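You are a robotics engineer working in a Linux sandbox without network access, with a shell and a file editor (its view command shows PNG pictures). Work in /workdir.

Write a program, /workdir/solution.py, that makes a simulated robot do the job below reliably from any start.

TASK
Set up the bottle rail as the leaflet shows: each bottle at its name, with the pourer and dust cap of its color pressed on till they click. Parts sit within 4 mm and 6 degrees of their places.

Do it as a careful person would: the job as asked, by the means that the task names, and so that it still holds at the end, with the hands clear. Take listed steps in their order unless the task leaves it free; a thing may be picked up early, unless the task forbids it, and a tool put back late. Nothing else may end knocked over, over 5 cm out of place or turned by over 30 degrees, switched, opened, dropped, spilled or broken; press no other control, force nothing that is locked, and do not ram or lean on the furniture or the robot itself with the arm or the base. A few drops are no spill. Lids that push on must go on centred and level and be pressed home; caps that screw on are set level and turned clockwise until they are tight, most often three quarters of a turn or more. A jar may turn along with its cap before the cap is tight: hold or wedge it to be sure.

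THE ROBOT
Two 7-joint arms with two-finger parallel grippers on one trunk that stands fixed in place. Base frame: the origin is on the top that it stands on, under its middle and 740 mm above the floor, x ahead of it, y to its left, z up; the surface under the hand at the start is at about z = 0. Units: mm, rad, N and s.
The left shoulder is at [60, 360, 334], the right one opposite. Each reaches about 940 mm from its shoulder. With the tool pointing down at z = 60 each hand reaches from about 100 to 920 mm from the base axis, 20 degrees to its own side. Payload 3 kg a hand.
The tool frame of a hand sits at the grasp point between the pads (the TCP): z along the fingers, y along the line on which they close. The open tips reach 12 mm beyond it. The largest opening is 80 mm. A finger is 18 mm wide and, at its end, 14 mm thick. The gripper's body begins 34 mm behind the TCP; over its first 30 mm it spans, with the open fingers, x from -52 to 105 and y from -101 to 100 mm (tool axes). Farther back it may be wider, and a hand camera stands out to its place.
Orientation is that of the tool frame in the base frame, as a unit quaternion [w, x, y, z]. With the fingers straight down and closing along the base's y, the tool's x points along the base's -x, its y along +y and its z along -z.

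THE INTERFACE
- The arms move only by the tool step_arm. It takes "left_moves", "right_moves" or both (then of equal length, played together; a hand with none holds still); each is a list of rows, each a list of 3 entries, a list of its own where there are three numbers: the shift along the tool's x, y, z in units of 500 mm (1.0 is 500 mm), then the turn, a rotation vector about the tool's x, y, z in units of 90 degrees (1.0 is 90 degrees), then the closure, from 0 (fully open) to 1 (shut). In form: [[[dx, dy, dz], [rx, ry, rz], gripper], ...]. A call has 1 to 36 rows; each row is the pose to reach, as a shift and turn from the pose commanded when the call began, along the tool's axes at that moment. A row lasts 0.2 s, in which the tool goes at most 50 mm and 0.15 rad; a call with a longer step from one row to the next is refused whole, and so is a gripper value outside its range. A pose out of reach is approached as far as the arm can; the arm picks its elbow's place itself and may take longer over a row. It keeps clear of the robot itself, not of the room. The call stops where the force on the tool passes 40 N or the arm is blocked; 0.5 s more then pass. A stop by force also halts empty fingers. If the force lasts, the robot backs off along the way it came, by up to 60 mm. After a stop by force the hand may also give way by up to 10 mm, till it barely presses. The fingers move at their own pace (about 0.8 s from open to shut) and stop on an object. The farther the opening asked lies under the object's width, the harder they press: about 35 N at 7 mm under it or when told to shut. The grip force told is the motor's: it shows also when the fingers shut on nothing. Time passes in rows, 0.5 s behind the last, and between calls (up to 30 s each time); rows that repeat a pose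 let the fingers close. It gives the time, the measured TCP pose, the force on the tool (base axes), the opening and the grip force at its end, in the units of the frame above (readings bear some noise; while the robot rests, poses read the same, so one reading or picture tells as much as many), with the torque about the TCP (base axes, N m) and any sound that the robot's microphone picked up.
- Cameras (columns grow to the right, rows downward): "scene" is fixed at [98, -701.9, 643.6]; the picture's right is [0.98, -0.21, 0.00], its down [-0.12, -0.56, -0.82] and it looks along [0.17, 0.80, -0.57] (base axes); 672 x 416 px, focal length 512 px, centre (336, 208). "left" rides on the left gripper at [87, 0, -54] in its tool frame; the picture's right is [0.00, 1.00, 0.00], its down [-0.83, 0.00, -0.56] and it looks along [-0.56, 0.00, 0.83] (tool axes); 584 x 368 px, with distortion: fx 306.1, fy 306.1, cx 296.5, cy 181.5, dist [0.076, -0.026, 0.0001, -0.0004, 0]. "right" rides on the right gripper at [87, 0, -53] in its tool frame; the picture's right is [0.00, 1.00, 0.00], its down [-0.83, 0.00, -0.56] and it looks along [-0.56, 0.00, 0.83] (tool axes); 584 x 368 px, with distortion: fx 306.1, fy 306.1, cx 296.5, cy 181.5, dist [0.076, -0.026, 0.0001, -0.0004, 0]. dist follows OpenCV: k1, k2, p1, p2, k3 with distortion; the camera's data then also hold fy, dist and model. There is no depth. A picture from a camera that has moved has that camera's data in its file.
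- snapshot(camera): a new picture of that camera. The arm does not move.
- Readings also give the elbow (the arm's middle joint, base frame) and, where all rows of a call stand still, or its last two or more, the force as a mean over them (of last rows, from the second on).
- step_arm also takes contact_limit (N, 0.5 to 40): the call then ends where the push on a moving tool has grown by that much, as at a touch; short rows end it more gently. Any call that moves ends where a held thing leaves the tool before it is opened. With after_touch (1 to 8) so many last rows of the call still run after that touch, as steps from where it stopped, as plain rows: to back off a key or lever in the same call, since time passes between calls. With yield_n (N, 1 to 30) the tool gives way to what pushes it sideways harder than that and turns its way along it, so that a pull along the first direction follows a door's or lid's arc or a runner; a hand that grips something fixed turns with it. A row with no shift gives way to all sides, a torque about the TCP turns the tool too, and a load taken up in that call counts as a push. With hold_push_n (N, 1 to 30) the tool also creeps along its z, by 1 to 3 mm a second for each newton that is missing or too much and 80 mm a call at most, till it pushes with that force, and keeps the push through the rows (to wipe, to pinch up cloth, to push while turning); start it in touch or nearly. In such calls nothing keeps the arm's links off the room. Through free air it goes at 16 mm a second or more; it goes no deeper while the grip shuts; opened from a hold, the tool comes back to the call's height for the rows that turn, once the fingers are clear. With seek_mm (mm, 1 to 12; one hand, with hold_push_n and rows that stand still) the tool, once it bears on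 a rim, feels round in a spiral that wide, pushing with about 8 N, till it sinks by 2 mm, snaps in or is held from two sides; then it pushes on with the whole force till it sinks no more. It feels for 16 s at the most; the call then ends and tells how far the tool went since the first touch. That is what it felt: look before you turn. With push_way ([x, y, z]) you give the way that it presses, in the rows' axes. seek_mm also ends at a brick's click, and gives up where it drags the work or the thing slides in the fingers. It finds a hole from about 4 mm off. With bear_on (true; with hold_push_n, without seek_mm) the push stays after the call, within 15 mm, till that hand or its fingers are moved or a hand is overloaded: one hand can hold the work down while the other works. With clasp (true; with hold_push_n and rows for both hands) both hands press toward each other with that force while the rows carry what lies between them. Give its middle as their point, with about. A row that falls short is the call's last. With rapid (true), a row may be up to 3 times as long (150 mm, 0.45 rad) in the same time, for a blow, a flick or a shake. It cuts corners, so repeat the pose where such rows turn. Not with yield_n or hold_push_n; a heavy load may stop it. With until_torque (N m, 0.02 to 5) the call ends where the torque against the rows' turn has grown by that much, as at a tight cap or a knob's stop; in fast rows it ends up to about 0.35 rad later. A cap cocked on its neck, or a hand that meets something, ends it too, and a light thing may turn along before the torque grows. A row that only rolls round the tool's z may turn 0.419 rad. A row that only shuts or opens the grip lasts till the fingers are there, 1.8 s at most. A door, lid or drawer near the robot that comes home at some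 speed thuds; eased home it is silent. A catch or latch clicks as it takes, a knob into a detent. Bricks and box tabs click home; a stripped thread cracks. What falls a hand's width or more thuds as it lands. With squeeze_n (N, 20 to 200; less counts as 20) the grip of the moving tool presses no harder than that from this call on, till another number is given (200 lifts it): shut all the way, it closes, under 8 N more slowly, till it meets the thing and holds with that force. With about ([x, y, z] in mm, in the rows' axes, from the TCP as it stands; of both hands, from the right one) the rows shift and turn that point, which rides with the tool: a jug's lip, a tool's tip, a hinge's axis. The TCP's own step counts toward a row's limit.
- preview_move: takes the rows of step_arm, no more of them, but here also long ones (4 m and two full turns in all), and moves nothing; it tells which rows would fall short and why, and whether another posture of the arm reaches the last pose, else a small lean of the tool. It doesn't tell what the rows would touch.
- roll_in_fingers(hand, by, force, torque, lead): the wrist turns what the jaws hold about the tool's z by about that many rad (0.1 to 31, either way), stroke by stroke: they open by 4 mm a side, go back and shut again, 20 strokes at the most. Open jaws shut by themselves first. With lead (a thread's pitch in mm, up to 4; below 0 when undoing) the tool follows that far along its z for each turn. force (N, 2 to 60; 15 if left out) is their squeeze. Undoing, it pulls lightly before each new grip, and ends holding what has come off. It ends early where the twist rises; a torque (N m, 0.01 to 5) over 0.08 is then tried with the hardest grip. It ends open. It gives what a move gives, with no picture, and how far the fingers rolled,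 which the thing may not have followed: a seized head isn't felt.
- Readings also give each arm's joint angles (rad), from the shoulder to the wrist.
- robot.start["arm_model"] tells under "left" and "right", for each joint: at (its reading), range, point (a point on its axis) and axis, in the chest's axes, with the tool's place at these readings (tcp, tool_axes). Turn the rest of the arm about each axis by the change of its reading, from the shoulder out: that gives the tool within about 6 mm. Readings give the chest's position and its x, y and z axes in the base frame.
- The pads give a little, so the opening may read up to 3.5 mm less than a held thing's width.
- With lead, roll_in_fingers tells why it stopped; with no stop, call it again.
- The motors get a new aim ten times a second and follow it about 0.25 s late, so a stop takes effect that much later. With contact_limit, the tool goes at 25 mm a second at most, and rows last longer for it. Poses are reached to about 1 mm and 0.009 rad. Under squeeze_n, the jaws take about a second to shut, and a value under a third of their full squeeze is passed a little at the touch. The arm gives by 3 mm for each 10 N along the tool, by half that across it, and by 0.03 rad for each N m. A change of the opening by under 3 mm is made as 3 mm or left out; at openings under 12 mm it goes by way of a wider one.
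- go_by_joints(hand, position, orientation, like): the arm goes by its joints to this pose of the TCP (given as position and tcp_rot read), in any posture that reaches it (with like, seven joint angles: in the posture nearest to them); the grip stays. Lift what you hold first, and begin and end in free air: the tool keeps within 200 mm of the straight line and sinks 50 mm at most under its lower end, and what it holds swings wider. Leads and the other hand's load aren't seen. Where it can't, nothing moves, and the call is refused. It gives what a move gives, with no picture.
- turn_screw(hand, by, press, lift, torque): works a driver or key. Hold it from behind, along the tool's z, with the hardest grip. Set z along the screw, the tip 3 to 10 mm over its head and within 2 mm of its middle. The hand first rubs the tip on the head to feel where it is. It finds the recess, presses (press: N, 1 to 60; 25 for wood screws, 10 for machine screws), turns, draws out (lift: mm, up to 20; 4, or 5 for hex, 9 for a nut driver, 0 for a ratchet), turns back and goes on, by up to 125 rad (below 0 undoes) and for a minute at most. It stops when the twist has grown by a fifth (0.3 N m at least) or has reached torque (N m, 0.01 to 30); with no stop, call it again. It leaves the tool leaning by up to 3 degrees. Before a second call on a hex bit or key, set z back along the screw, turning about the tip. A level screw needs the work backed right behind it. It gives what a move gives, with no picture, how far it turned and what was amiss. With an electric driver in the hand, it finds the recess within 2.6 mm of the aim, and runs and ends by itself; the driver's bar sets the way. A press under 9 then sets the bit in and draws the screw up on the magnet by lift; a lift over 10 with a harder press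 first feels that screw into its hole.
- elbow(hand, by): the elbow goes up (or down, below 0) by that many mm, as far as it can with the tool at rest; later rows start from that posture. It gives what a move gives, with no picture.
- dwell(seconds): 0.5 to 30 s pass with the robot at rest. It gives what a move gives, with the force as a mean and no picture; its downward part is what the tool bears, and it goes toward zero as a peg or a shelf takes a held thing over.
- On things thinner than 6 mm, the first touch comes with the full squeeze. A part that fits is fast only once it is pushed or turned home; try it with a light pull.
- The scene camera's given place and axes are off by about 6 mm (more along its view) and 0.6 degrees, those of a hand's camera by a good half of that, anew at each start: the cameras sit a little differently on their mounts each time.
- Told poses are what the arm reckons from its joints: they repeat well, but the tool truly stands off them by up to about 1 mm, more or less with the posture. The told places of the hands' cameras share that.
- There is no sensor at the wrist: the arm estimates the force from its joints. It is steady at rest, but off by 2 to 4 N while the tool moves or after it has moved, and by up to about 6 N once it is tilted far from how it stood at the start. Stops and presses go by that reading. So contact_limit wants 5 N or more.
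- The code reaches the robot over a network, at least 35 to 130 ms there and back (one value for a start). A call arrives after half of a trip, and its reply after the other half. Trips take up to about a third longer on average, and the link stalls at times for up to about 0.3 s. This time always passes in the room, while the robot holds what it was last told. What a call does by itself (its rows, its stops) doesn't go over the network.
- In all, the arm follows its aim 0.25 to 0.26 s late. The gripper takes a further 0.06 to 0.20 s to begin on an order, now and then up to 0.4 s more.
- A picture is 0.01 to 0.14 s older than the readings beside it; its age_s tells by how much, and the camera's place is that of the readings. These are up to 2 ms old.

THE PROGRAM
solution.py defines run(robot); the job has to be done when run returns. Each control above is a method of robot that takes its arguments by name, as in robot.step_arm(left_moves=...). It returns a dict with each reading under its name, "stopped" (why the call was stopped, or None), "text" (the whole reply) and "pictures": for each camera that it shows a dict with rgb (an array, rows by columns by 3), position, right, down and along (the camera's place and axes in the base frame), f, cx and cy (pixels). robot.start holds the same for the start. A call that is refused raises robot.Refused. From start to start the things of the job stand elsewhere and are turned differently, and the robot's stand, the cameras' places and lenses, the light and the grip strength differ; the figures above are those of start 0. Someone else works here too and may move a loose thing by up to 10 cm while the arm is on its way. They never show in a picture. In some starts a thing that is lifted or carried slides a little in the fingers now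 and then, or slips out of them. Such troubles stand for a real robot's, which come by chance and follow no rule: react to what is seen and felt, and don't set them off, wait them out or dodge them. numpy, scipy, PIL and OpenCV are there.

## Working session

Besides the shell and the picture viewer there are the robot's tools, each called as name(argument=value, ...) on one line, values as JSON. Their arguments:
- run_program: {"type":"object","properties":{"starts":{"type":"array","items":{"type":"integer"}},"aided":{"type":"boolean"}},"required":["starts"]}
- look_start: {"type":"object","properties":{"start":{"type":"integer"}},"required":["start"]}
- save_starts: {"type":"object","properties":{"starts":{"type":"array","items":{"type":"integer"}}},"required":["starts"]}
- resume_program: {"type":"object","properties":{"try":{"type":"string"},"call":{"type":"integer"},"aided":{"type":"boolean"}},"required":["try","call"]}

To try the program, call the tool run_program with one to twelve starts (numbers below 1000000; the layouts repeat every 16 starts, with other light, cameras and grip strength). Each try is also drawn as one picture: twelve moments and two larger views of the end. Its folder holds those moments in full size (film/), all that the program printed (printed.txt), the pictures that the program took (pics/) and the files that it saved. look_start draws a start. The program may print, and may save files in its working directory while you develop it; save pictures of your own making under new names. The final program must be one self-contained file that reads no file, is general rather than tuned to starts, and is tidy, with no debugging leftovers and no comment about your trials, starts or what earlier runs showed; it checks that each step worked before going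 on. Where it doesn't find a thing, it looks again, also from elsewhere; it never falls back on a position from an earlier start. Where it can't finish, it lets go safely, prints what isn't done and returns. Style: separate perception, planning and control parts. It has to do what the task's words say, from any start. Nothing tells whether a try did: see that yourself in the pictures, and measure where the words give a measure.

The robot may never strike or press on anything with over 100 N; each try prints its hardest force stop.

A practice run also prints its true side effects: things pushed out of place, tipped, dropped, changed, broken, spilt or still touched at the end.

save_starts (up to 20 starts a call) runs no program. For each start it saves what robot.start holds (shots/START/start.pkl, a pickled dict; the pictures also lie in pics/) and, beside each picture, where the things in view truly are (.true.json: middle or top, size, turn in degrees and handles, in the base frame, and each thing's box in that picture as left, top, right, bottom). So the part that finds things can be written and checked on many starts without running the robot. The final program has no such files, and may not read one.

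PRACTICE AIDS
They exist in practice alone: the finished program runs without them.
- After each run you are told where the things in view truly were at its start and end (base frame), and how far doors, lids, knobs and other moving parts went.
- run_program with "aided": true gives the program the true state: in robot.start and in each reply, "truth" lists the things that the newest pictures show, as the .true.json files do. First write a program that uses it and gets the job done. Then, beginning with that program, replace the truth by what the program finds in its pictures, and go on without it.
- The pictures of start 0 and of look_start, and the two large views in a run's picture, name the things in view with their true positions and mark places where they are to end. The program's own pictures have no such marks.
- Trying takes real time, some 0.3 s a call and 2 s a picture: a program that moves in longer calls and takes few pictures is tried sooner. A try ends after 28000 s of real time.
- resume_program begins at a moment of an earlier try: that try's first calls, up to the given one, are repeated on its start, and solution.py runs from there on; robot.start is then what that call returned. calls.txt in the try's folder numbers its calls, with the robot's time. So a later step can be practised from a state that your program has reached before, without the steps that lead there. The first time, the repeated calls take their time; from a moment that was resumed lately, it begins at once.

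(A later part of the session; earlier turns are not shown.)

```bash
cd /workdir; cat src/job.py
```

```text
# Views that together cover the table: the hand, the camera's place and the place that it looks at.
SURVEY = (
    ("right", (285, -300, 470), (300, -300, 0)),
    ("right", (295, 0, 470), (310, 0, 0)),
    ("right", (385, -150, 495), (540, -110, 0)),
    ("left", (290, 230, 560), (310, 230, 0)),
    ("left", (390, 315, 540), (540, 290, 0)),
    ("left", (290, 480, 560), (310, 480, 0)),
)
WIDER_SURVEY = (
    ("right", (430, -380, 480), (560, -420, 0)),
    ("right", (330, -150, 450), (140, -130, 0)),
    ("left", (330, 130, 450), (140, 130, 0)),
    ("left", (450, 480, 520), (540, 540, 0)),
)
# The camera's places for looking at the rail: along it, to its side and up.
RAIL_VIEWS = ((0, 190, 330), (0, 110, 380), (-120, 200, 300), (120, 200, 300))
FIXTURE_SUPPORT = {"rail": 0.35, "leaflet": 0.3, "block": 0.34}
# A fit of the rail to fewer edge points, as in a grazing view, can be some mm off however well they are met.
LEAST_RAIL_POINTS = 100
PARTS = [(kind, colour) for kind in SHAPES for colour in COLOURS]
MOST_TRIES = 8
TOUCH = 8.0
PRESSES = (18.0, 28.0)
NEAR = 38.0
# The gaps between a held part and its seat at which the camera looks at both.
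HIGH_GAP, LOW_GAP = 45.0, 10.0
# Offsets by which a part that does not go in is tried anew: along the camera's view, and across.
NUDGES = {
    "bottle": ((0, 0), (2.2, 1.2), (-2.2, -1.2), (2.2, -1.2), (-2.2, 1.2), (0, 2.5), (0, -2.5),
               (4.4, 0), (-4.4, 0), (2.2, 3.8), (-2.2, -3.8), (2.2, -3.8), (-2.2, 3.8)),
    "pourer": ((0, 0), (2.2, 0), (-2.2, 0), (0, 0), (0, 2), (0, -2)),
    "cap": ((0, 0), (0, 0), (2.2, 0), (-2.2, 0), (0, 2), (0, -2)),
}


class Job:
    """The job, step by step. One arm works at a time, while the other waits at its home."""

    def __init__(self, robot):
        self.link = Link(robot)
        self.arms = {hand: Arm(self.link, hand) for hand in ("right", "left")}
        self.stand = stand_surface([arm.kinematics.shoulder for arm in self.arms.values()])
        self.scene = Scene()
        self.seated, self.lost, self.fallen = set(), set(), set()
        self.tries, self.moved_aside = Counter(), Counter()
        self.failed_grasps = defaultdict(list)

    # ---- Sharing the room

    def other(self, arm):
        return next(other for other in self.arms.values() if other is not arm)

    def planner(self, arm, other_at_home=True):
        other = self.other(arm)
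        surface = other.kinematics.surface(other.HOME if other_at_home else other.joints)
        return Planner(arm.kinematics, arm.joints, self.scene, np.vstack([self.stand, surface]), arm.held, arm.barred)

    def get_clear(self, arm):
        """Backs the hand off till it has room for a joint move."""
        for _ in range(6):
            step = self.planner(arm).way_clear(arm.aim)
            if not step or not arm.step([step]):
                break

    def go_home(self, arm):
        if not arm.at_home:
            waypoints = self.planner(arm, other_at_home=False).joint_way(arm.HOME, attempts=2)
            if not waypoints:
                self.get_clear(arm)
                waypoints = self.planner(arm, other_at_home=False).joint_way(arm.HOME, attempts=12)
            if not waypoints:
                raise Mishap(f"the {arm.hand} arm has no free way home")
            arm.travel(waypoints)

    def travel(self, arm, visit):
        """Brings the arm to the outer end of the visit's way in."""
        self.go_home(self.other(arm))
        arm.travel(visit.waypoints)

    # ---- Looking

    def view(self, eye, target, arms=None, azimuths=AZIMUTHS[::3]):
        """Pictures of the target from that place: one, or none if no arm gets its camera there."""
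        eye, target = np.array(eye, float), np.array(target, float)
        for arm in arms or sorted(self.arms.values(), key=lambda arm: -eye[1] * arm.kinematics.shoulder[1]):
            visit = self.planner(arm).plan_pose([viewing_pose(eye, target, azimuth, arm.mount) for azimuth in azimuths])
            if visit:
                self.travel(arm, visit)
                arm.set_opening(arm.FULL_OPENING)
                return [arm.look()]
        return []

    def survey(self, views):
        return [picture for hand, eye, target in views
                for picture in self.view(eye, target, [self.arms[hand]], (0.0, np.pi))]

    def rail_views(self, height):
        """Pictures of the rail at that height, one place after another, from the near side first."""
        for (along, aside, rise), side in product(RAIL_VIEWS, (1, -1)):
            rail = self.scene.rail
            side *= np.sign(rail.rotation[:2, 1] @ [-1, -1])
            yield from self.view(rail.to_base([along, side * aside, rise]), rail.to_base(height * UP))

    def find_fixtures(self, pictures):
        fits = {name: find_fixture(pictures, name) for name in FIXTURE_SUPPORT}
        poses = {name: fit.pose for name, fit in fits.items() if fit.support > FIXTURE_SUPPORT[name]}
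        self.scene = replace(self.scene, **poses)
        return len(poses) == len(fits)

    def note(self, found):
        self.scene = replace(self.scene, parts={**self.scene.parts, **found})
        self.lost -= set(found)

    def loose(self):
        return [(kind, colour) for kind, colour in PARTS if f"{colour} {kind}" not in self.seated]

    def read_rail(self, pictures):
        """Looks at the rail from its sides, till it is measured from near and its names are read."""
        for picture in self.rail_views(30):
            fit = measure_rail([picture], self.scene.rail)
            if fit.support > FIXTURE_SUPPORT["rail"]:
                pictures = pictures + [picture]
                self.scene = replace(self.scene, rail=fit.pose, plates=read_plates(pictures, fit.pose))
                if self.scene.plates:
                    return
        raise Mishap("the names on the rail could not be read")

    def get_to_know_the_table(self):
        for arm in self.arms.values():
            arm.move(arm.aim.shifted([-30.0, 0.0, max(420 - arm.aim.position[2], 0.0)]))
        pictures = self.survey(SURVEY)
        if not self.find_fixtures(pictures):
            pictures += self.survey(WIDER_SURVEY)
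            self.find_fixtures(pictures)
        if self.scene.rail is None or self.scene.leaflet is None:
            raise Mishap("the rail or the leaflet was not found")
        self.lost = {f"{colour} {kind}" for kind, colour in PARTS}
        self.note(find_parts(pictures, self.scene, PARTS))
        if self.lost:
            self.note(find_parts(pictures + self.survey(WIDER_SURVEY), self.scene, PARTS))
        self.read_rail(pictures)

    def check_rail(self):
        """Seeks the rail if it is no longer where it was. What stands in it has gone along."""
        known, plates = self.scene.rail, self.scene.plates
        for picture in self.rail_views(30):
            if measure_rail([picture.behind(self.scene.parts.values())], known).support > SEEN_FAIRLY:
                return
            fit = find_fixture([picture], "rail")
            if fit.support > FIXTURE_SUPPORT["rail"] and fit.pose.gap(known)[0] < 130:
                same_way = fit.pose.rotation[:, 0] @ known.rotation[:, 0] > 0
                self.scene = replace(self.scene, rail=fit.pose, plates=plates if same_way else plates[::-1])
                for name in (f"{colour} {kind}" for kind, colour in PARTS):
                    if name in self.seated:
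                        self.scene = self.scene.with_part(self.as_seated(self.scene.parts[name]))
                return

    def find_on_table(self, part):
        """Looks for a loose part round its last known place, then all over the table. Returns whether it is found."""
        last = self.scene.parts.get(part.name)
        views = [(eye, target) for _, eye, target in SURVEY + WIDER_SURVEY]
        if last:
            spot = last.middle * [1, 1, 0]
            views.sort(key=lambda view: np.linalg.norm(view[1] - spot))
            views[:0] = [(spot + offset, spot) for offset in ((40, 0, 440), (0, -130, 420), (0, 130, 420))]
        for eye, target in views:
            found = find_parts(self.view(eye, target), self.scene, [(part.kind, part.colour)], fallen=self.fallen)
            if found and found[part.name].score > SEEN_FAIRLY:
                self.note(found)
                return True
        return False

    def inspect(self, kind):
        """Looks the rail over. Parts of that kind that are not at their places count as lost again."""
        doubted = [part for part in self.scene.parts.values() if part.kind == kind and part.name in self.seated]
        for picture in self.rail_views(170) if doubted else ():
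            doubted = [part for part in doubted if measure_seated([picture], part).score < SEEN]
            if not doubted:
                return True
        if doubted:
            self.check_rail()
        for part in doubted:
            print(f"The {part.name} is not seen at its place.")
            self.seated.remove(part.name)
            self.lost.add(part.name)
        return not doubted

    # ---- Taking

    def choose(self, parts):
        """The arm, part and visit to go on with, and whether the part is only to be moved aside."""
        best, limit = None, np.inf
        parts = sorted(parts, key=lambda part: self.tries[part.name])
        planners = {arm: self.planner(arm) for arm in sorted(self.arms.values(), key=lambda arm: arm.at_home)}
        for aside, arm, part in product((False, True), planners, parts):
            cost = 0.5 * arm.at_home + 0.3 * self.tries[part.name] + aside * (3.0 + 2 * self.moved_aside[part.name])
            if limit > max(cost + 0.5, 1.3) and not (aside and part.standing and part.kind == "pourer"):
                plan = planners[arm].plan_grab if aside else planners[arm].plan_take
                failed = [grasp for grasp, place in self.failed_grasps[arm, part.name]
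                          if np.linalg.norm(place - part.middle) < 15]
                visit = plan(part, limit - cost, failed)
                if visit:
                    best, limit = (arm, part, visit, aside), cost + visit.cost
        return best

    def sight(self, arm, part):
        """Looks at a part from over it, and notes where it and its neighbours are."""
        found = find_parts([arm.look()], self.scene, self.loose(), within=170, fallen=self.fallen)
        self.note({name: seen for name, seen in found.items() if seen.score > SEEN_WELL or name == part.name})
        if part.name not in found:
            self.lost.add(part.name)
            raise Mishap(f"the {part.name} is not where it was")
        return found[part.name]

    def refit(self, arm, visit, planned, seen):
        """The visit fitted to where the part is now seen."""
        distance, angle = visit.grasp.pose(planned).gap(visit.grasp.pose(seen))
        fitted = self.planner(arm).later(arm.joints, self.scene.without(seen)).taking(seen, visit.grasp)
        if distance > 15 or angle > 0.3 or angle_between(planned.axis, seen.axis) > 0.3 or not np.isfinite(fitted.cost):
            raise Mishap(f"the {seen.name} lies otherwise than planned")
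        return replace(fitted, way_out=fitted.way_out[:len(visit.way_out)])

    def take(self, arm, part, visit):
        """Takes the part and lifts it. Returns it as it lay."""
        self.travel(arm, visit)
        arm.set_opening(visit.opening)
        arm.move(visit.way_in[0])
        seen = self.sight(arm, part)
        visit = self.refit(arm, visit, part, seen)
        try:
            arm.move(backed_off(visit.goal, NEAR))
            picture = arm.look()
            part = fit_resting([picture], seen, reaches_for(picture, seen, 5))
            if part.score < SEEN or np.linalg.norm(part.middle - seen.middle) > 5:
                self.lost.add(part.name)
                raise Mishap(f"the {part.name} has moved")
            visit = self.refit(arm, visit, seen, part)
            arm.set_opening(visit.opening)
            arm.move(backed_off(visit.goal, NEAR - 8))
            if arm.feel_to(visit.goal, TOUCH) > 3:
                raise Mishap(f"the fingers met something before the {part.name}")
            arm.take_hold(part)
        except Mishap:
            arm.set_opening(visit.opening)
            arm.move(visit.way_in[0])
            raise
        self.scene = self.scene.without(part)
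        try:
            arm.move(visit.way_out[0], visit.way_out[-1])
        except Halt:
            if arm.tool.position[2] < visit.way_out[0].position[2] - 5:
                raise
        return part

    def put_down(self, arm, visit):
        self.travel(arm, visit)
        arm.move(visit.way_in[0], visit.goal.shifted(30 * UP))
        arm.feel_to(visit.goal, TOUCH)
        self.scene = self.scene.with_part(arm.carried)
        arm.let_go(visit.opening)
        arm.move(visit.way_out[-1])

    def move_aside(self, arm, as_it_lay):
        """Puts the held part down where it can be taken in the way that its seat asks for."""
        carrier = self.planner(arm)
        moved = plan_move_aside(as_it_lay, carrier, [self.planner(taker) for taker in self.arms.values()])
        self.moved_aside[as_it_lay.name] += 1
        if not moved:
            raise Mishap(f"there is no better place for the {as_it_lay.name}")
        self.put_down(arm, carrier.plan_put_down(moved))

    # ---- Seating

    def seating_pose(self, arm):
        return seated_pose(arm.held, self.scene.seat(arm.held), arm.aim.rotation)

    def check_held(self, arm):
        """Takes over from a new picture how the held part lies in the fingers. Returns the picture."""
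        picture = arm.look()
        seen = measure_held(picture, arm.held)
        if seen.score > SEEN:
            arm.held = seen
        elif self.tries[seen.name] < MOST_TRIES / 2:
            raise Mishap(f"the {seen.name} is not seen well in the fingers")
        return picture

    def check_seat(self, arm, pictures, known):
        """Takes over from the pictures where the thing stands that is to receive the held part."""
        held = arm.held
        if held.kind == "bottle":
            fit = measure_rail([picture.behind(known.parts.values()) for picture in pictures], known.rail)
            if fit.support > SEEN_WELL and fit.points > LEAST_RAIL_POINTS:
                self.scene = replace(known, rail=fit.pose)
        else:
            below = measure_seated(pictures, known.parts[f"{held.colour} {BELOW[held.kind]}"])
            if below.score > SEEN_FAIRLY:
                self.scene = known.with_part(below)

    def bring_over_seat(self, arm):
        """Carries the held part high over its seat. Returns the visit that puts it on."""
        for _ in range(4):
            visit = self.planner(arm).plan_place()
            if not visit:
                self.get_clear(arm)
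                continue
            try:
                self.travel(arm, visit)
            except Halt:
                self.check_held(arm)
                continue
            self.check_held(arm)
            if visit.goal.gap(self.seating_pose(arm))[1] < 0.15:
                return visit
        raise Mishap(f"the {arm.held.name} cannot be put on as it is held")

    def line_up(self, arm, visit, gaps):
        """Lowers the held part upright to just over its seat, with a look at each gap.

        Returns the tool's pose for seating it, or None if it has turned too far in the fingers.
        """
        known, pictures, goal = self.scene, [], self.seating_pose(arm)
        for gap in (*gaps, LOW_GAP, LOW_GAP):
            above = goal.shifted((arm.held.shape.seat[1] + gap) * UP)
            arm.move(above.shifted(max(arm.aim.position[2] - above.position[2], 0.0) * UP), above)
            pictures.append(self.check_held(arm).behind([arm.carried]))
            self.check_seat(arm, pictures, known)
            before, goal = goal, self.seating_pose(arm)
            if visit.goal.gap(goal)[1] > 0.2:
                return None
            distance, angle = before.gap(goal)
            if gap == LOW_GAP and distance < 4 and angle < 0.06:
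                break
        return goal

    def enter(self, arm, goal):
        """Lowers the held part gently into or over its seat. Returns whether it went."""
        held, depth = arm.held, arm.held.shape.seat[1]
        arm.move(goal.shifted((depth + LOW_GAP) * UP))
        if held.kind == "cap":
            arm.feel_to(goal.shifted((depth - 8) * UP), TOUCH)
            seen = measure_held(arm.look(), held)
            if seen.score > SEEN and held.pose.gap(seen.pose)[0] > 4:
                arm.held = seen
                return False
        return arm.feel_to(goal.shifted((-6 if held.kind == "bottle" else 2) * UP), TOUCH, stride=3.0) < depth / 2

    def press(self, arm, goal, clicks):
        """Presses down at the goal till there are more clicks than these. Returns how far under it the tool got."""
        for force in PRESSES:
            if self.link.clicks == clicks:
                arm.feel_to(goal.shifted(-10 * UP), force, stride=1.5)
        depth = goal.position[2] - arm.tool.position[2]
        arm.ease_off()
        return depth

    def put_on(self, arm, goal):
        """Puts the held part on its seat and presses it, unless it is a bottle. Returns whether it sits there."""
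        clicks = self.link.clicks
        if not self.enter(arm, goal):
            return False
        if arm.held.kind != "bottle":
            self.press(arm, goal, clicks)
            if self.link.clicks == clicks:
                seen = measure_held(arm.look(), arm.held)
                arm.held = seen if seen.score > SEEN else arm.held
                return np.linalg.norm((arm.carried.pose.position - self.scene.seat(arm.held))[:2]) < 7
        return True

    def as_seated(self, part):
        return part.at(Pose(self.scene.seat(part), np.eye(3)))

    def note_seated(self, part):
        self.note({part.name: part})
        self.seated.add(part.name)
        print(f"The {part.name} is in place.")

    def seat(self, arm):
        """Puts the held part on its seat, lets go and draws back. One that did not click is to be looked after."""
        goal = None
        for ahead, aside in NUDGES[arm.held.kind]:
            gaps = (LOW_GAP,) if goal else (HIGH_GAP, LOW_GAP)
            if not goal:
                visit = self.bring_over_seat(arm)
            goal, clicks = self.line_up(arm, visit, gaps), self.link.clicks
            if goal:
                across = goal.rotation[:, 1]
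                if self.put_on(arm, goal.shifted(aside * across + ahead * np.cross(UP, across))):
                    break
            rise = arm.held.shape.seat[1] + LOW_GAP if goal else APPROACH
            arm.move(arm.aim.shifted(max(self.scene.seat(arm.held)[2] + rise - arm.carried.pose.position[2], 0) * UP))
        else:
            raise Mishap(f"the {arm.held.name} does not go home")
        part = self.as_seated(arm.held)
        if part.kind == "bottle" or self.link.clicks > clicks:
            self.note_seated(part)
        else:
            print(f"The {part.name} has not clicked yet.")
            self.scene = self.scene.with_part(part)
            self.lost.add(part.name)
        arm.let_go(visit.opening)
        arm.move(arm.aim.shifted(30 * UP))
        self.scene = self.scene.with_part(self.look_at_seated(arm, part))
        arm.move(goal.shifted(visit.way_out[-1].position - visit.goal.position))

    def look_at_seated(self, arm, part):
        seen = measure_seated([arm.look()], part)
        return seen if seen.score > SEEN_WELL else part

    def press_from_above(self, part):
        """Presses a part on its seat with the finger tips. It is home if it clicks, or bears that at its height."""
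        visits = {arm: self.planner(arm).plan_press(part) for arm in self.arms.values()}
        arm = min(visits, key=lambda arm: visits[arm].cost + 0.5 * arm.at_home if visits[arm] else np.inf)
        visit, clicks = visits[arm], self.link.clicks
        if not visit:
            raise Mishap(f"no arm can press on the {part.name}")
        self.travel(arm, visit)
        arm.set_opening(visit.opening)
        over_top = part.shape.length - PRESS_SPOTS[part.kind][0]
        arm.move(visit.way_in[0], visit.goal.shifted((over_top + 30) * UP))
        goal = visit.goal.shifted((self.look_at_seated(arm, part).middle - part.middle) * [1, 1, 0])
        arm.move(goal.shifted((over_top + LOW_GAP) * UP))
        arm.feel_to(goal.shifted(2 * UP), TOUCH, stride=3.0)
        depth = self.press(arm, goal, clicks)
        arm.move(goal.shifted(APPROACH * UP), visit.way_out[-1])
        if self.link.clicks == clicks and abs(depth) > 3:
            raise Mishap(f"the {part.name} does not click")

    def finish_on_seat(self, part):
        """Looks for the part on its seat, and presses it home if it is there. Returns whether it was."""
        if not any(sits_on_seat(picture, part) for picture in islice(self.rail_views(170), 4)):
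            return False
        self.scene = self.scene.with_part(part)
        if part.kind != "bottle":
            self.press_from_above(part)
        self.note_seated(part)
        return True

    def seek(self, kind, colour):
        """Finds a lost part, on the table or on its seat, beginning where it was last."""
        part = self.as_seated(Part(kind, colour, ORIGIN))
        self.tries[part.name] += 1
        last = self.scene.parts.get(part.name)
        ways = [self.find_on_table, self.finish_on_seat]
        if last and np.linalg.norm((last.middle - part.middle)[:2]) < 40:
            ways.reverse()
        if not any(way(part) for way in ways):
            self.tries[part.name] += MOST_TRIES // 2
            raise Mishap(f"the {part.name} is nowhere to be seen")

    # ---- The steps of the leaflet

    def recover(self, arm, as_it_lay):
        """After a mishap: gets the hand clear and empty, and notes where to seek a dropped part."""
        for _ in range(3):
            try:
                self.get_clear(arm)
                visit = arm.held and self.planner(arm).plan_release(as_it_lay)
                if visit:
                    self.put_down(arm, visit)
            except Mishap as mishap:
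                print(f"Trying again: {mishap}.")
            if not arm.held:
                break
        else:
            raise Stuck(f"the {arm.held.name} cannot be put down")
        if as_it_lay.name not in self.scene.parts:
            last, seated = arm.dropped.middle, self.as_seated(as_it_lay)
            on_seat = np.linalg.norm((last - seated.middle)[:2]) < 5 and last[2] < seated.middle[2] + 30
            below = as_it_lay.at(as_it_lay.pose.shifted((last - as_it_lay.middle) * [1, 1, 0]))
            self.scene = self.scene.with_part(seated if on_seat else below)
            self.lost.add(as_it_lay.name)
            self.fallen.add(as_it_lay.name)

    def handle(self, arm, part, visit, aside):
        """Takes a part to its seat, or aside."""
        self.tries[part.name] += 1
        try:
            part = self.take(arm, part, visit)
            if aside:
                self.move_aside(arm, part)
            else:
                self.seat(arm)
        except Mishap as mishap:
            print(f"Trying again: {mishap}.")
            self.failed_grasps[arm, part.name].append((visit.grasp, part.middle))
            self.recover(arm, part)
            if self.tries[part.name] > 1:
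                self.check_rail()

    def pending(self, kind):
        """The colours whose part of that kind can go on next."""
        return [colour for colour in COLOURS
                if f"{colour} {kind}" not in self.seated and self.tries[f"{colour} {kind}"] < MOST_TRIES
                and (kind == "bottle" or f"{colour} {BELOW[kind]}" in self.seated)]

    def set_next(self, kind):
        names = [f"{colour} {kind}" for colour in self.pending(kind)]
        for colour, name in zip(self.pending(kind), names):
            if name in self.lost:
                self.seek(kind, colour)
                return
        choice = self.choose([self.scene.parts[name] for name in names])
        if choice:
            self.handle(*choice)
        else:
            self.tries.update(names * 2)
            self.lost.update(names)
            self.rest()
            raise Mishap(f"no arm can get at the remaining {kind}s")

    def set_all(self, kind):
        for _ in range(MOST_TRIES * (len(COLOURS) + 1)):
            try:
                if self.pending(kind):
                    self.set_next(kind)
                elif self.inspect(kind):
                    return
            except Mishap as mishap:
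                print(f"Trying again: {mishap}.")
                for arm in self.arms.values():
                    with suppress(Mishap):
                        self.get_clear(arm)

    def rest(self):
        for arm in sorted(self.arms.values(), key=lambda arm: arm.at_home):
            self.go_home(arm)

    def give_up(self):
        """Lowers whatever is still held till it rests, and lets go."""
        for arm in self.arms.values():
            with suppress(Mishap):
                for _ in range(3):
                    if arm.held and arm.feel_to(arm.aim.shifted(-170 * UP), TOUCH) > 5:
                        arm.let_go(arm.opening + 15)
                        self.get_clear(arm)


def run(robot):
    job = Job(robot)
    try:
        job.get_to_know_the_table()
        for kind in SHAPES:
            job.set_all(kind)
        job.rest()
    except (Mishap, Stuck) as reason:
        print(f"Stopped: {reason}.")
        job.give_up()
    undone = [f"{colour} {kind}" for kind, colour in job.loose()]
    print(f"Not done: {', '.join(undone)}." if undone else "The bottle rail is set up.")
```

```bash
cd /workdir; cat src/ctl.py; cat src/plan.py
```

```text
class Mishap(Exception):
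    """A step did not go as it should."""


class Halt(Mishap):
    """An arm did not get to the end of a move."""


class Refusal(Halt):
    """The robot did not accept a call."""


class Stuck(Exception):
    """The job cannot go on."""


class Link:
    """The calls to the robot, its latest readings, and the count of clicks that it has heard."""

    def __init__(self, robot):
        self.robot, self.readings, self.clicks = robot, dict(robot.start), 0

    def call(self, control, **arguments):
        try:
            reply = getattr(self.robot, control)(**arguments)
        except self.robot.Refused as refusal:
            raise Refusal(f"a move was refused: {refusal}") from refusal
        self.readings.update(reply)
        self.clicks += "snap" in str(reply.get("heard"))
        return reply


def told_camera(shot):
    axes = np.transpose([shot["right"], shot["down"], shot["along"]])
    return Pose(np.array(shot["position"], float), Rotation.from_matrix(axes).as_matrix())


class Arm:
    """One arm with its gripper and its camera.

    Its aim is the pose that it was last told; barred are the postures that the robot would not take.
    """

    FULL_OPENING = 80.0
    CAP_OPENING, CAP_SQUEEZE = 11.7, 1.5
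    # The waiting posture: out to the side, with the shoulder's bulge turned out of the other arm's way.
    HOME = np.array([-1.5, -0.2, 0.95, 2.05, 0.15, 1.2, 0.0])

    def __init__(self, link, hand):
        self.link, self.hand = link, hand
        self.kinematics = Kinematics(link.readings["arm_model"][hand], np.array(link.readings["chest position"]))
        self.aim, self.asked_opening = self.tool, self.FULL_OPENING
        self.held, self.dropped, self.barred = None, None, []
        shot = link.readings["pictures"][hand]
        self.mount, self.calibrated = self.tool.relative(told_camera(shot)), False
        self.calibrate(shot)

    def reading(self, name):
        return np.array(self.link.readings[f"{self.hand}_{name}"], float)

    @property
    def tool(self):
        return Pose(self.reading("position"), Rotation.from_quat(np.roll(self.reading("tcp_rot"), -1)).as_matrix())

    @property
    def joints(self):
        return self.reading("joint angles")

    @property
    def opening(self):
        return float(self.reading("gripper_width"))

    @property
    def at_home(self):
        return np.abs(self.joints - self.HOME).max() < 0.3

    @property
    def carried(self):
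        """The held part in the base frame."""
        return self.held.at(self.tool.carry(self.held.pose))

    # ---- Camera

    def calibrate(self, shot):
        mount, support = calibrate_mount(Picture(shot, self.mount, ORIGIN, self.opening))
        if support > 0.65:
            self.mount, self.calibrated = mount, True

    def look(self):
        self.link.call("dwell", seconds=0.5)
        self.check_grip()
        return self.snapshot()

    def snapshot(self):
        shot = self.link.call("snapshot", camera=self.hand)["pictures"][self.hand]
        if not self.calibrated and self.held is None:
            self.calibrate(shot)
        return Picture(shot, self.tool.carry(self.mount), self.tool, self.opening)

    # ---- Moves

    def send(self, control, end, **arguments):
        """Makes a move that is to end at that pose. Returns whether nothing stopped it."""
        reply = self.link.call(control, **arguments)
        fell_short = "out of reach" in reply["text"]
        self.aim = self.tool if reply["stopped"] or fell_short else end
        self.check_grip()
        if fell_short and end.gap(self.tool)[0] > 3:
            self.barred.append(self.joints)
            raise Halt(f"the {self.hand} arm cannot go on that way")
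        return not reply["stopped"]

    def step(self, poses, **options):
        rows = [[(local.position / 500).tolist(),
                 (Rotation.from_matrix(local.rotation).as_rotvec() / (np.pi / 2)).tolist(),
                 1 - self.asked_opening / self.FULL_OPENING] for local in map(self.aim.relative, poses)]
        return self.send("step_arm", poses[-1], **{f"{self.hand}_moves": rows}, **options)

    def check_arrival(self, done):
        """After a move through free air the tool has to be at its aim."""
        distance, angle = self.aim.gap(self.tool)
        if distance > 2 or angle > 0.02:
            self.aim = self.tool
        if not done or distance > 10:
            raise Halt(f"the {self.hand} arm stopped short")

    def move(self, *corners):
        """Goes along straight lines through free air."""
        corners = [self.aim, *corners]
        poses = [pose for a, b in zip(corners, corners[1:]) for pose in straight_line(a, b, 30)]
        for first in range(0, len(poses), 30):
            self.check_arrival(self.step(poses[first:first + 30]))

    def feel_to(self, pose, limit, stride=5.0):
        """Goes slowly straight to the pose till the push grows by limit. Returns the way left."""
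        self.step(straight_line(self.aim, pose, stride)[:36], contact_limit=limit)
        return pose.gap(self.tool)[0]

    def ease_off(self):
        self.step([self.tool])

    def travel(self, waypoints, splits=2):
        """Goes by its joints through the postures.

        A leg that is refused is gone in halves. The robot may refuse any joint move out of a tightly
        folded posture; then the tool traces the first piece of its way in straight steps.
        """
        for joints in waypoints:
            pose = self.kinematics.pose(joints)
            quaternion = np.roll(Rotation.from_matrix(pose.rotation).as_quat(), 1)
            try:
                self.check_arrival(self.send("go_by_joints", pose, hand=self.hand, position=pose.position.tolist(),
                                             orientation=quaternion.tolist(), like=joints.tolist()))
            except Refusal:
                if splits:
                    self.travel([(self.joints + joints) / 2, joints], splits - 1)
                elif joints is waypoints[0]:
                    self.move(*map(self.kinematics.pose, np.linspace(self.joints, joints, 5)[1:]))
                else:
                    self.barred.append(joints)
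                    raise

    # ---- Gripper

    def set_opening(self, opening):
        if abs(opening - self.asked_opening) > 0.5:
            self.asked_opening = opening
            self.step([self.aim])

    def grips(self):
        return self.opening > 3 and self.reading("grasp_force") > 0.7

    def check_grip(self):
        """A soft cap can stay in the fingers while they hardly feel it, so the camera has a say."""
        held = self.held
        if held is None or self.grips() or (held.kind == "cap" and between_pads(self.snapshot(), held.colour)):
            return
        self.held, self.dropped = None, self.carried
        raise Mishap(f"the {held.name} slipped out of the fingers")

    def take_hold(self, part):
        """Shuts the fingers on the part; on a cap, which is soft, only till they feel it well."""
        held = part.at(self.tool.relative(part.pose))
        if part.kind == "cap":
            for opening in (*np.arange(width_in_fingers(held) - 4, CAP_WIDTH + 0.5, -4.0), self.CAP_OPENING):
                self.set_opening(float(opening))
                if self.reading("grasp_force") > self.CAP_SQUEEZE:
                    break
            else:
                self.step([self.aim])
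        else:
            self.set_opening(0.0)
        if not self.grips():
            raise Mishap(f"the fingers missed the {part.name}")
        self.held = held.at(held.pose.shifted([0.0, -held.middle[1], 0.0]))

    def let_go(self, opening):
        self.held, self.dropped = None, self.carried
        self.set_opening(max(opening, self.opening + 5))
# For each kind: the heights at which the fingers may hold it with what each costs, and the leans.
GRASP_HEIGHTS = {"bottle": {143: 0.0}, "pourer": {30: 0.0, 38: 0.3, 51: 1.5}, "cap": {19: 0.0}}
GRASP_LEANS = {
    "bottle": (0, 15, -15, 30, -30, 45, -45, 60, -60, 75),
    "pourer": (0, 15, 30, 45, -15, -30, -45),
    "cap": (0, 15, -15, -30, -38),
}
# How far a part's top may lean towards the camera, before the fingers hide the part and its seat.
MOST_BACK_SLANT = {"bottle": 0.55, "pourer": 0.8, "cap": 0.3}
# Where the finger tips bear on a part to press it home: the height on it, and their opening.
PRESS_SPOTS = {"pourer": (36.0, 15.0), "cap": (31.5, 0.0)}
FINGERTIP = 12.0
# By how much the fingers open wider than the part; less on a hand that is tipped sideways over the table.
FINGER_ROOM, TIGHT_ROOM = (20.0, 13.0, 8.0, 4.5), (7.0, 4.5)
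TRAVEL_HEIGHT = 340.0
APPROACH = 95.0
RISES = (70.0, 140.0, 210.0, 280.0)
BOTTLE_TILT = 0.4
AZIMUTHS = np.radians(np.arange(0, 360, 10))


def shortfall(value, least, ample):
    """A cost that is 0 from ample up, grows to 1 at least and is infinite below that."""
    return np.where(value < least, np.inf, np.clip((ample - value) / (ample - least), 0, 1) ** 2)


def lowest_tcp(lean):
    """The least height of the TCP at which the corners of the finger tips stay off the table."""
    return max(FINGERTIP * np.cos(lean) + 9 * abs(np.sin(lean)) + 1.4, 15.5)


def straight_line(start, end, step):
    """Poses after start, up to end, at most that many mm apart, a radian counting as 320 mm."""
    distance, angle = start.gap(end)
    count = int(max(distance, angle * 320) / step) + 1
    return [start.towards(end, (index + 1) / count) for index in range(count)]


def backed_off(pose, distance):
    return pose.shifted(-distance * pose.rotation[:, 2])


def way_up(pose):
    """Poses straight above one, the first high enough for a joint move."""
    return [pose.shifted(rise * UP) for rise in np.arange(APPROACH, max(TRAVEL_HEIGHT - pose.position[2], 130), 50)]


def width_in_fingers(held):
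    """The opening that a part, given in the tool's axes, takes up."""
    points = held.surface()
    between = (np.abs(points[:, 0]) < 12) & (points[:, 2] > -7) & (points[:, 2] < 15)
    return 2 * float(np.abs(points[between, 1]).max(initial=0.0))


def seated_pose(held, seat, rotation):
    """The tool pose, turned about as given, that stands the held part upright on the seat."""
    rotation = turn_between(rotation @ held.axis, UP) @ rotation
    return Pose(seat - rotation @ held.pose.position, rotation)


def viewing_pose(eye, target, azimuth, mount):
    """The tool pose that puts the camera at eye, looking at the target, its top towards the azimuth."""
    rotation = turn_between(-UP, unit(target - eye)) @ tool_rotation(azimuth) @ turn_z(-np.pi / 2)
    return Pose(eye, rotation).carry(mount.relative(ORIGIN))


@dataclass(frozen=True)
class Grasp:
    """A way to take a part. For one that lies, the azimuth counts from that of its axis.

    With a setback, the leaning fingers stop that much short of the axis' point at that height.
    With a roll, the hand is tipped sideways, to keep its wide body off something tall.
    """
    azimuth: float
    lean: float
    height: float
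    setback: float = 0.0
    roll: float = 0.0

    def pose(self, part):
        azimuth = self.azimuth + (0 if part.standing else part.azimuth)
        position = part.point(self.height) - self.setback * np.sign(self.lean) * direction(azimuth)
        rotation, lowest = tool_rotation(azimuth, self.lean), lowest_tcp(self.lean)
        if self.roll:
            rotation = rotation @ turn_by([self.roll, 0.0, 0.0])
            width = width_in_fingers(part.at(Pose(position, rotation).relative(part.pose)))
            corners = np.concatenate([box_corners(box) for box in finger_boxes(width + TIGHT_ROOM[0])])
            lowest = 1.4 - (corners @ rotation[2]).min()
        upward = UP - rotation[2, 1] * rotation[:, 1]
        return Pose(position + upward / upward[2] * max(part.level + lowest - position[2], 0.0), rotation)

    def hold(self, part):
        """The part in the tool's axes, once it is taken."""
        return part.at(self.pose(part).relative(part.pose))

    def doubt(self, failed):
        """What it costs that grasps like this one have failed."""
        return 0.7 * sum(abs(other.lean - self.lean) < 0.1 for other in failed)


@dataclass
class Visit:
    """A goal for the tool, with the straight ways by which it comes and leaves.

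    Both ways are listed from the goal outward, and may be cut short after their first pose.
    The joint waypoints lead to the outer end of the way in; posture is the arm's after leaving.
    """
    goal: Pose
    way_in: list
    way_out: list
    cost: float = 0.0
    opening: float = 80.0
    grasp: Grasp = None
    waypoints: list = None
    posture: np.ndarray = None


class Planner:
    """Plans for one arm as it stands, among the things and beside the rest of the robot."""

    def __init__(self, kinematics, joints, scene, robot_surface, held=None, barred=()):
        self.kinematics, self.joints, self.held, self.barred = kinematics, joints, held, barred
        self.scene, self.robot_surface = scene, robot_surface
        floor = 0.0 if scene.rail and scene.leaflet else LEAFLET_SIZE[2]
        self.obstacles = Obstacles(scene.surface() + [robot_surface], floor)

    def later(self, joints, scene, held=None):
        return Planner(self.kinematics, joints, scene, self.robot_surface, held, self.barred)

    # ---- Postures and joint moves

    def posture_cost(self, joints):
        """The cost of postures (..., 7) for being near a limit, the arm itself, a thing or a barred one."""
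        arm, flat = self.kinematics, joints.reshape(-1, 7)
        balls = arm.balls(flat)
        gaps = self.obstacles.ball_clearance(balls[:, arm.ARM_BALLS], arm.ball_radii[arm.ARM_BALLS])
        cost = (shortfall(arm.limit_margin(flat), 0.07, 0.45) + shortfall(arm.self_clearance(balls), 6, 45)
                + shortfall(gaps, 10, 70))
        for barred in self.barred:
            hand_away = np.linalg.norm(balls - arm.balls(barred), axis=-1)[:, arm.HAND_BALLS].max(axis=1)
            cost += 3 * (shortfall(np.linalg.norm(flat - barred, axis=1), 0.15, 0.7)
                         + shortfall(np.maximum(hand_away, 25), 25, 70))
        return cost.reshape(joints.shape[:-1])

    def clearances(self, joints):
        """For postures (n, 7): the gap of the arm and its load to the things, and to itself."""
        arm, held = self.kinematics, self.held
        balls = arm.balls(joints)
        gaps = self.obstacles.ball_clearance(balls[:, arm.MOVING_BALLS], arm.ball_radii[arm.MOVING_BALLS])
        if held:
            rotations, origins = arm.links(joints)
            heights = np.linspace(0, held.shape.length, 6)
            centres = origins[:, 6:] + np.einsum("nij,bj->nbi", rotations[:, 6], held.point(heights[:, None]))
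            gaps = np.minimum(gaps, self.obstacles.ball_clearance(centres, held.shape.radius_at(heights)))
            if held.kind == "bottle":
                gaps[(rotations[:, 6] @ held.axis)[:, 2] < np.cos(BOTTLE_TILT)] = -np.inf
        return gaps, arm.self_clearance(balls)
< truncated lines 357-360 >
... 12))[:, None]
        joints = start + shares * (end - start)
        tcps = self.kinematics.links(joints)[1][:, 6]
        astray = np.linalg.norm(tcps - tcps[0] - shares * (tcps[-1] - tcps[0]), axis=1)
        if astray.max() > 150 or tcps[:, 2].min() < tcps[[0, -1], 2].min() - 30:
            return False
        gaps, inner = self.clearances(joints)
        needed = np.minimum(*(gaps[end] - 3 + 0.15 * np.linalg.norm(tcps - tcps[end], axis=1) for end in (0, -1)))
        return bool((gaps > np.minimum(needed, 40)).all() and inner.min() > min(8, inner[0] - 2, inner[-1] - 2))

    def roadmap(self, end, seed):
        """Postures to pass on the way to end: straight over both ends, and spread where there is much room."""
        arm, random = self.kinematics, np.random.default_rng(seed)
        shares = random.uniform(-0.15, 1.15, (500, 1)).clip(0, 1)
        joints = (self.joints + shares * (end - self.joints)
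                  + random.normal(0, 1, (500, 7)) * random.uniform(0.1, 0.6, (500, 1)))
        if self.held and self.held.kind == "bottle":
            rotations, origins = (frames[:, 6] for frames in arm.links(joints))
            upright = Pose(origins, turn_between(rotations @ self.held.axis, UP) @ rotations)
            joints = arm.follow(joints, [upright, upright])[:, -1]
        gaps, inner = self.clearances(joints)
        spread = joints[(gaps > 55) & (inner > 15) & (arm.limit_margin(joints) > 0.15)][:60]
        over = np.concatenate([arm.follow(posture, [arm.pose(posture).shifted(rise * UP) for rise in RISES])[0]
                               for posture in (self.joints, end)])
        return np.vstack([spread, over[arm.limit_margin(over) > 0.1]])

    def joint_way(self, end, attempts=1):
        """Postures that lead clear of everything to end, or None."""
        if self.leg_is_clear(self.joints, end):
            return [end]
        return next(filter(None, (self.way_over(self.roadmap(end, seed), end) for seed in range(attempts))), None)

    def way_over(self, roadmap, end):
        """The shortest clear way to end that passes only postures of the roadmap, or None."""
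        nodes = np.vstack([end, self.joints, roadmap])
        lengths, clear = np.linalg.norm(nodes[:, None] - nodes, axis=-1) + 0.6, set()
        for _ in range(200):
            onward = dijkstra(lengths, indices=0, return_predecessors=True)[1]
            if onward[1] < 0:
                break
            path = [1]
            while path[-1]:
                path.append(onward[path[-1]])
            for leg in zip(path, path[1:]):
                if leg not in clear and not self.leg_is_clear(*nodes[list(leg)]):
                    lengths[leg] = lengths[leg[::-1]] = 0.0
                    break
                clear.add(leg)
            else:
                return list(nodes[path[1:]])
        return None

    def along(self, postures, way):
        """How far each posture best goes along a way: the cost, the count of poses, the last posture."""
        track = self.kinematics.follow(postures, way)
        costs = np.maximum.accumulate(self.posture_cost(track), axis=1) + 0.25 * np.arange(len(way))[::-1]
        ends = costs.argmin(axis=1)
        return costs.min(axis=1), ends + 1, track[np.arange(len(track)), ends]

    def cheapest(self, visits, limit=np.inf):
        """The visit that the arm does best, with its ways and waypoints settled, or None."""
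        ranked, best = [], None
        for visit in visits:
            postures = self.kinematics.postures(visit.goal) if visit.cost < limit else []
            if len(postures):
                fixed = (visit.cost + 0.1 * np.linalg.norm(postures - self.joints, axis=1)
                         + 0.15 * np.abs(postures[:, 2]))
                own = self.posture_cost(postures)
                order = [index for index in np.argsort(fixed + own)[:30:3] if fixed[index] + own[index] < limit]
                if order:
                    ranked.append(((fixed + own)[order[0]], visit, postures[order], fixed[order], own[order]))
        for bound, visit, postures, fixed, own in sorted(ranked, key=lambda entry: entry[0])[:12]:
            if bound >= limit - 0.05:
                break
            cost_in, count_in, entries = self.along(postures, visit.way_in)
            cost_out, count_out, exits = self.along(postures, visit.way_out)
            costs = fixed + np.maximum(own, np.maximum(cost_in, cost_out))
            for index in np.argsort(costs)[:2]:
                waypoints = costs[index] < limit and self.joint_way(entries[index])
                if waypoints:
                    limit = costs[index]
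                    best = replace(visit, cost=limit, waypoints=waypoints, posture=exits[index],
                                   way_in=visit.way_in[:count_in[index]], way_out=visit.way_out[:count_out[index]])
                    break
        return best

    def plan_pose(self, poses):
        """The best visit to any one of some poses in free air."""
        costs = [float(shortfall(self.obstacles.body_clearance([pose]), 25, 60)) for pose in poses]
        return self.cheapest([Visit(pose, [pose], [pose], cost) for pose, cost in zip(poses, costs)])

    # ---- Taking and placing

    def hand_visit(self, goal, way_in, way_out, held):
        """A visit at which the fingers open round the part, costed for their room and the hand's."""
        poses = [goal] + straight_line(goal, way_in[0], 22) + straight_line(goal, way_out[0], 22)
        cost = float(shortfall(self.obstacles.body_clearance(poses), 5, 25))
        if not np.isfinite(cost):
            return Visit(goal, way_in, way_out, cost)
        tipped = abs(goal.rotation[2, 1]) > 0.1 and goal.position[2] < 40
        openings = np.clip(width_in_fingers(held) + np.array(TIGHT_ROOM if tipped else FINGER_ROOM), 12.5, 80)
        gaps = np.array([self.obstacles.box_clearance(poses, finger_boxes(opening)) for opening in openings])
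        costs = 0.3 * np.arange(len(openings)) + 3.5 * shortfall(gaps, -1.5, 8) ** 1.5
        opening = float(openings[costs.argmin()])

        def free(pose):
            return min(self.obstacles.body_clearance([pose]),
                       self.obstacles.box_clearance([pose], finger_boxes(opening))) > 15

        way_in, way_out = (way[:1] + list(takewhile(free, way[1:])) for way in (way_in, way_out))
        return Visit(goal, way_in, way_out, cost + float(costs.min()), opening)

    def taking(self, part, grasp):
        goal = grasp.pose(part)
        hover = backed_off(goal, APPROACH)
        way_in = [hover] + [hover.shifted(rise * UP) for rise in np.arange(50, 260 - hover.position[2], 50)]
        way_out = way_up(goal) if part.standing else way_in
        return replace(self.hand_visit(goal, way_in, way_out, grasp.hold(part)), grasp=grasp)

    def letting_go(self, goal):
        return self.hand_visit(goal, way_up(goal), way_up(goal), self.held)

    def plan_place(self, limit=np.inf):
        """The visit that puts the held part on its seat, or None."""
        seat, upright = self.scene.seat(self.held), turn_between(self.held.axis, UP)
        goals = [seated_pose(self.held, seat, turn_z(azimuth) @ upright) for azimuth in AZIMUTHS]
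        return self.cheapest([self.letting_go(goal) for goal in goals], limit)

    def plan_press(self, part):
        """The visit that sets the finger tips from above on a part that sits on its seat, or None."""
        height, opening = PRESS_SPOTS[part.kind]
        beside, visits = self.later(self.joints, self.scene.without(part)), []
        for azimuth, lean in product(AZIMUTHS[::2], np.radians([0, 15, -15, 30, -30])):
            goal = backed_off(Pose(part.point(height), tool_rotation(azimuth, lean)), FINGERTIP)
            visit = beside.hand_visit(goal, way_up(goal), way_up(goal), part.at(goal.relative(part.pose)))
            visits.append(replace(visit, cost=visit.cost + 3 * abs(lean), opening=opening))
        return self.cheapest(visits)

    def plan_take(self, part, limit=np.inf, failed=()):
        """The visit that takes the part so that it can then be put on its seat, or None."""
        scene, best = self.scene.without(part), None
        beside = self.later(self.joints, scene)
        for cost, grasps in grasp_groups(part, failed):
            if cost + 0.4 >= limit:
                break
            take = self.cheapest([beside.taking(part, grasp) for grasp in grasps], limit - cost)
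            place = take and self.later(take.posture, scene, take.grasp.hold(part)).plan_place(
                limit - cost - take.cost)
            if place:
                limit = cost + take.cost + place.cost
                best = replace(take, cost=limit)
        return best

    def plan_grab(self, part, limit=np.inf, failed=()):
        """The visit that takes the part in any way, a lying one even across its axis, or None."""
        beside = self.later(self.joints, self.scene.without(part))
        for grasps in (loose_grasps(part), rolled_grasps(part)):
            visits = []
            for cost, grasp in grasps:
                cost += grasp.doubt(failed)
                if cost < limit and fits_hand(part, grasp):
                    visit = beside.taking(part, grasp)
                    visits.append(replace(visit, cost=visit.cost + cost))
            best = self.cheapest(visits, limit)
            if best:
                return best
        return None

    def plan_put_down(self, part, limit=np.inf):
        """The visit that puts the held part down, to rest like the given one, or None."""
        return self.cheapest([self.letting_go(part.pose.carry(self.held.pose.relative(ORIGIN)))], limit)

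    def plan_release(self, as_it_lay):
        """The visit that gets rid of the held part: where and as it lay, or else on a free spot."""
        visit = self.plan_put_down(as_it_lay, 3.0)
        rotations = [as_it_lay.pose.rotation @ self.held.pose.rotation.T]
        if self.held.kind != "bottle":
            rotations.append(tool_rotation(0.0))
        for rotation, spot in product(rotations, self.free_spots(as_it_lay.middle)):
            if visit:
                break
            lowest = lowest_tcp(angle_between(rotation[:, 2], -UP))
            height = max(-(self.held.surface() @ rotation[2]).min(), lowest)
            visit = self.cheapest([self.letting_go(Pose(np.r_[spot, height], turn_z(azimuth) @ rotation))
                                   for azimuth in AZIMUTHS[::2]])
        return visit

    def way_clear(self, tool):
        """A short step that gives the hand more room, or None. From among things, only up or back."""
        now = self.clearances(self.joints)[0][0]
        steps = [tool.shifted(30 * UP), backed_off(tool, 30)]
        if now > -8:
            steps += [tool.shifted(30 * direction(azimuth)) for azimuth in AZIMUTHS[::6]]
        postures = np.array([self.kinematics.follow(self.joints, [pose])[0, 0] for pose in steps])
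        gaps = np.where(self.kinematics.limit_margin(postures) > 0, self.clearances(postures)[0], -np.inf)
        gaps[0] += 10
        return steps[gaps.argmax()] if now < 30 and np.isfinite(gaps.max()) else None

    def free_spots(self, near, count=10):
        """Places on the table with much room round them, in reach and not too close to the robot."""
        spots = lattice(np.arange(230, 600, 20.0), np.arange(-450, 451, 20.0))
        low = self.obstacles.points[self.obstacles.points[:, 2] < 250, :2]
        worth = (np.minimum(cKDTree(low).query(spots)[0], 140) - 0.06 * np.linalg.norm(spots - near[:2], axis=1)
                 - 0.4 * np.maximum(310 - spots[:, 0], 0)
                 - np.maximum(np.linalg.norm(spots - self.kinematics.shoulder[:2], axis=1) - 730, 0))
        for _ in range(count):
            spot = spots[worth.argmax()]
            worth[np.linalg.norm(spots - spot, axis=1) < 90] = -np.inf
            yield spot


def plan_move_aside(part, carrier, takers):
    """Where and how turned the carrier best puts the part down, so that one of the takers can seat it."""
    best, limit = None, np.inf
    for spot in carrier.free_spots(part.middle):
        for turn in np.radians([0, 45, -45, 90, -90, 135, -135, 180]):
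            position = np.r_[spot, part.pose.position[2] - part.level]
            moved = part.at(Pose(position, turn_z(turn) @ part.pose.rotation))
            put = carrier.plan_put_down(moved, min(limit, 3.0))
            for taker in takers if put else ():
                take = taker.later(taker.joints, taker.scene.with_part(moved)).plan_take(moved, min(limit, 4.0))
                if take and take.cost + put.cost < limit:
                    best, limit = moved, take.cost + put.cost
            if limit < 3.2:
                return best
        if best:
            return best
    return None


def fits_hand(part, grasp):
    return Obstacles([part.surface()]).box_clearance([grasp.pose(part)], HAND_BOXES) > 2.0


def grasp_groups(part, failed):
    """Grasps of the part, in groups that hold it alike, with what each hold costs; best first."""
    sides, groups = [AZIMUTHS] if part.standing else [[0.0], [np.pi]], []
    for lean, azimuths, (height, cost) in product(np.radians(GRASP_LEANS[part.kind]), sides,
                                                  GRASP_HEIGHTS[part.kind].items()):
        grasps = [Grasp(azimuth, lean, height) for azimuth in azimuths]
        axis = grasps[0].hold(part).axis
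        slant = np.arctan2(-axis[0], -axis[2])
        if -MOST_BACK_SLANT[part.kind] < slant < 1.75 and fits_hand(part, grasps[0]):
            cost += 0.3 * abs(lean) + 0.5 * slant ** 2 + max(-slant - 0.3, 0) + grasps[0].doubt(failed)
            groups.append((cost, grasps))
    return sorted(groups, key=lambda group: group[0])


def loose_grasps(part):
    """Grasps that will do for moving the part aside, with what each costs."""
    leans = GRASP_LEANS[part.kind] if part.standing else (0, 12, 20, -20, -35, -45)
    holds = [(height, 0.0, cost) for height, cost in GRASP_HEIGHTS[part.kind].items()]
    if part.kind == "cap":
        holds = [(16, 0.0, 0.0), (16, 8.0, 0.7)]
    for azimuth, lean, (height, setback, cost) in product(np.radians(np.arange(0, 360, 15)), np.radians(leans), holds):
        twist = 0.0 if part.standing else np.arcsin(abs(np.sin(azimuth)))
        if twist < 0.6 or part.kind == "cap":
            yield cost + abs(np.sin(2 * twist)) + twist + 0.3 * abs(lean), Grasp(azimuth, lean, height, setback)


def rolled_grasps(part):
    """The last resort for a lying pourer: grasps with the hand tipped sideways that still reach round it."""
    if part.kind == "pourer" and not part.standing:
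        for (cost, grasp), roll in product(loose_grasps(part), np.radians([12, -12, 20, -20])):
            grasp = replace(grasp, roll=roll)
            depth = grasp.hold(part).point(grasp.height)[2]
            if depth < 7.5:
                yield cost + 2.0 + 2 * abs(roll) + 0.1 * depth, grasp
```

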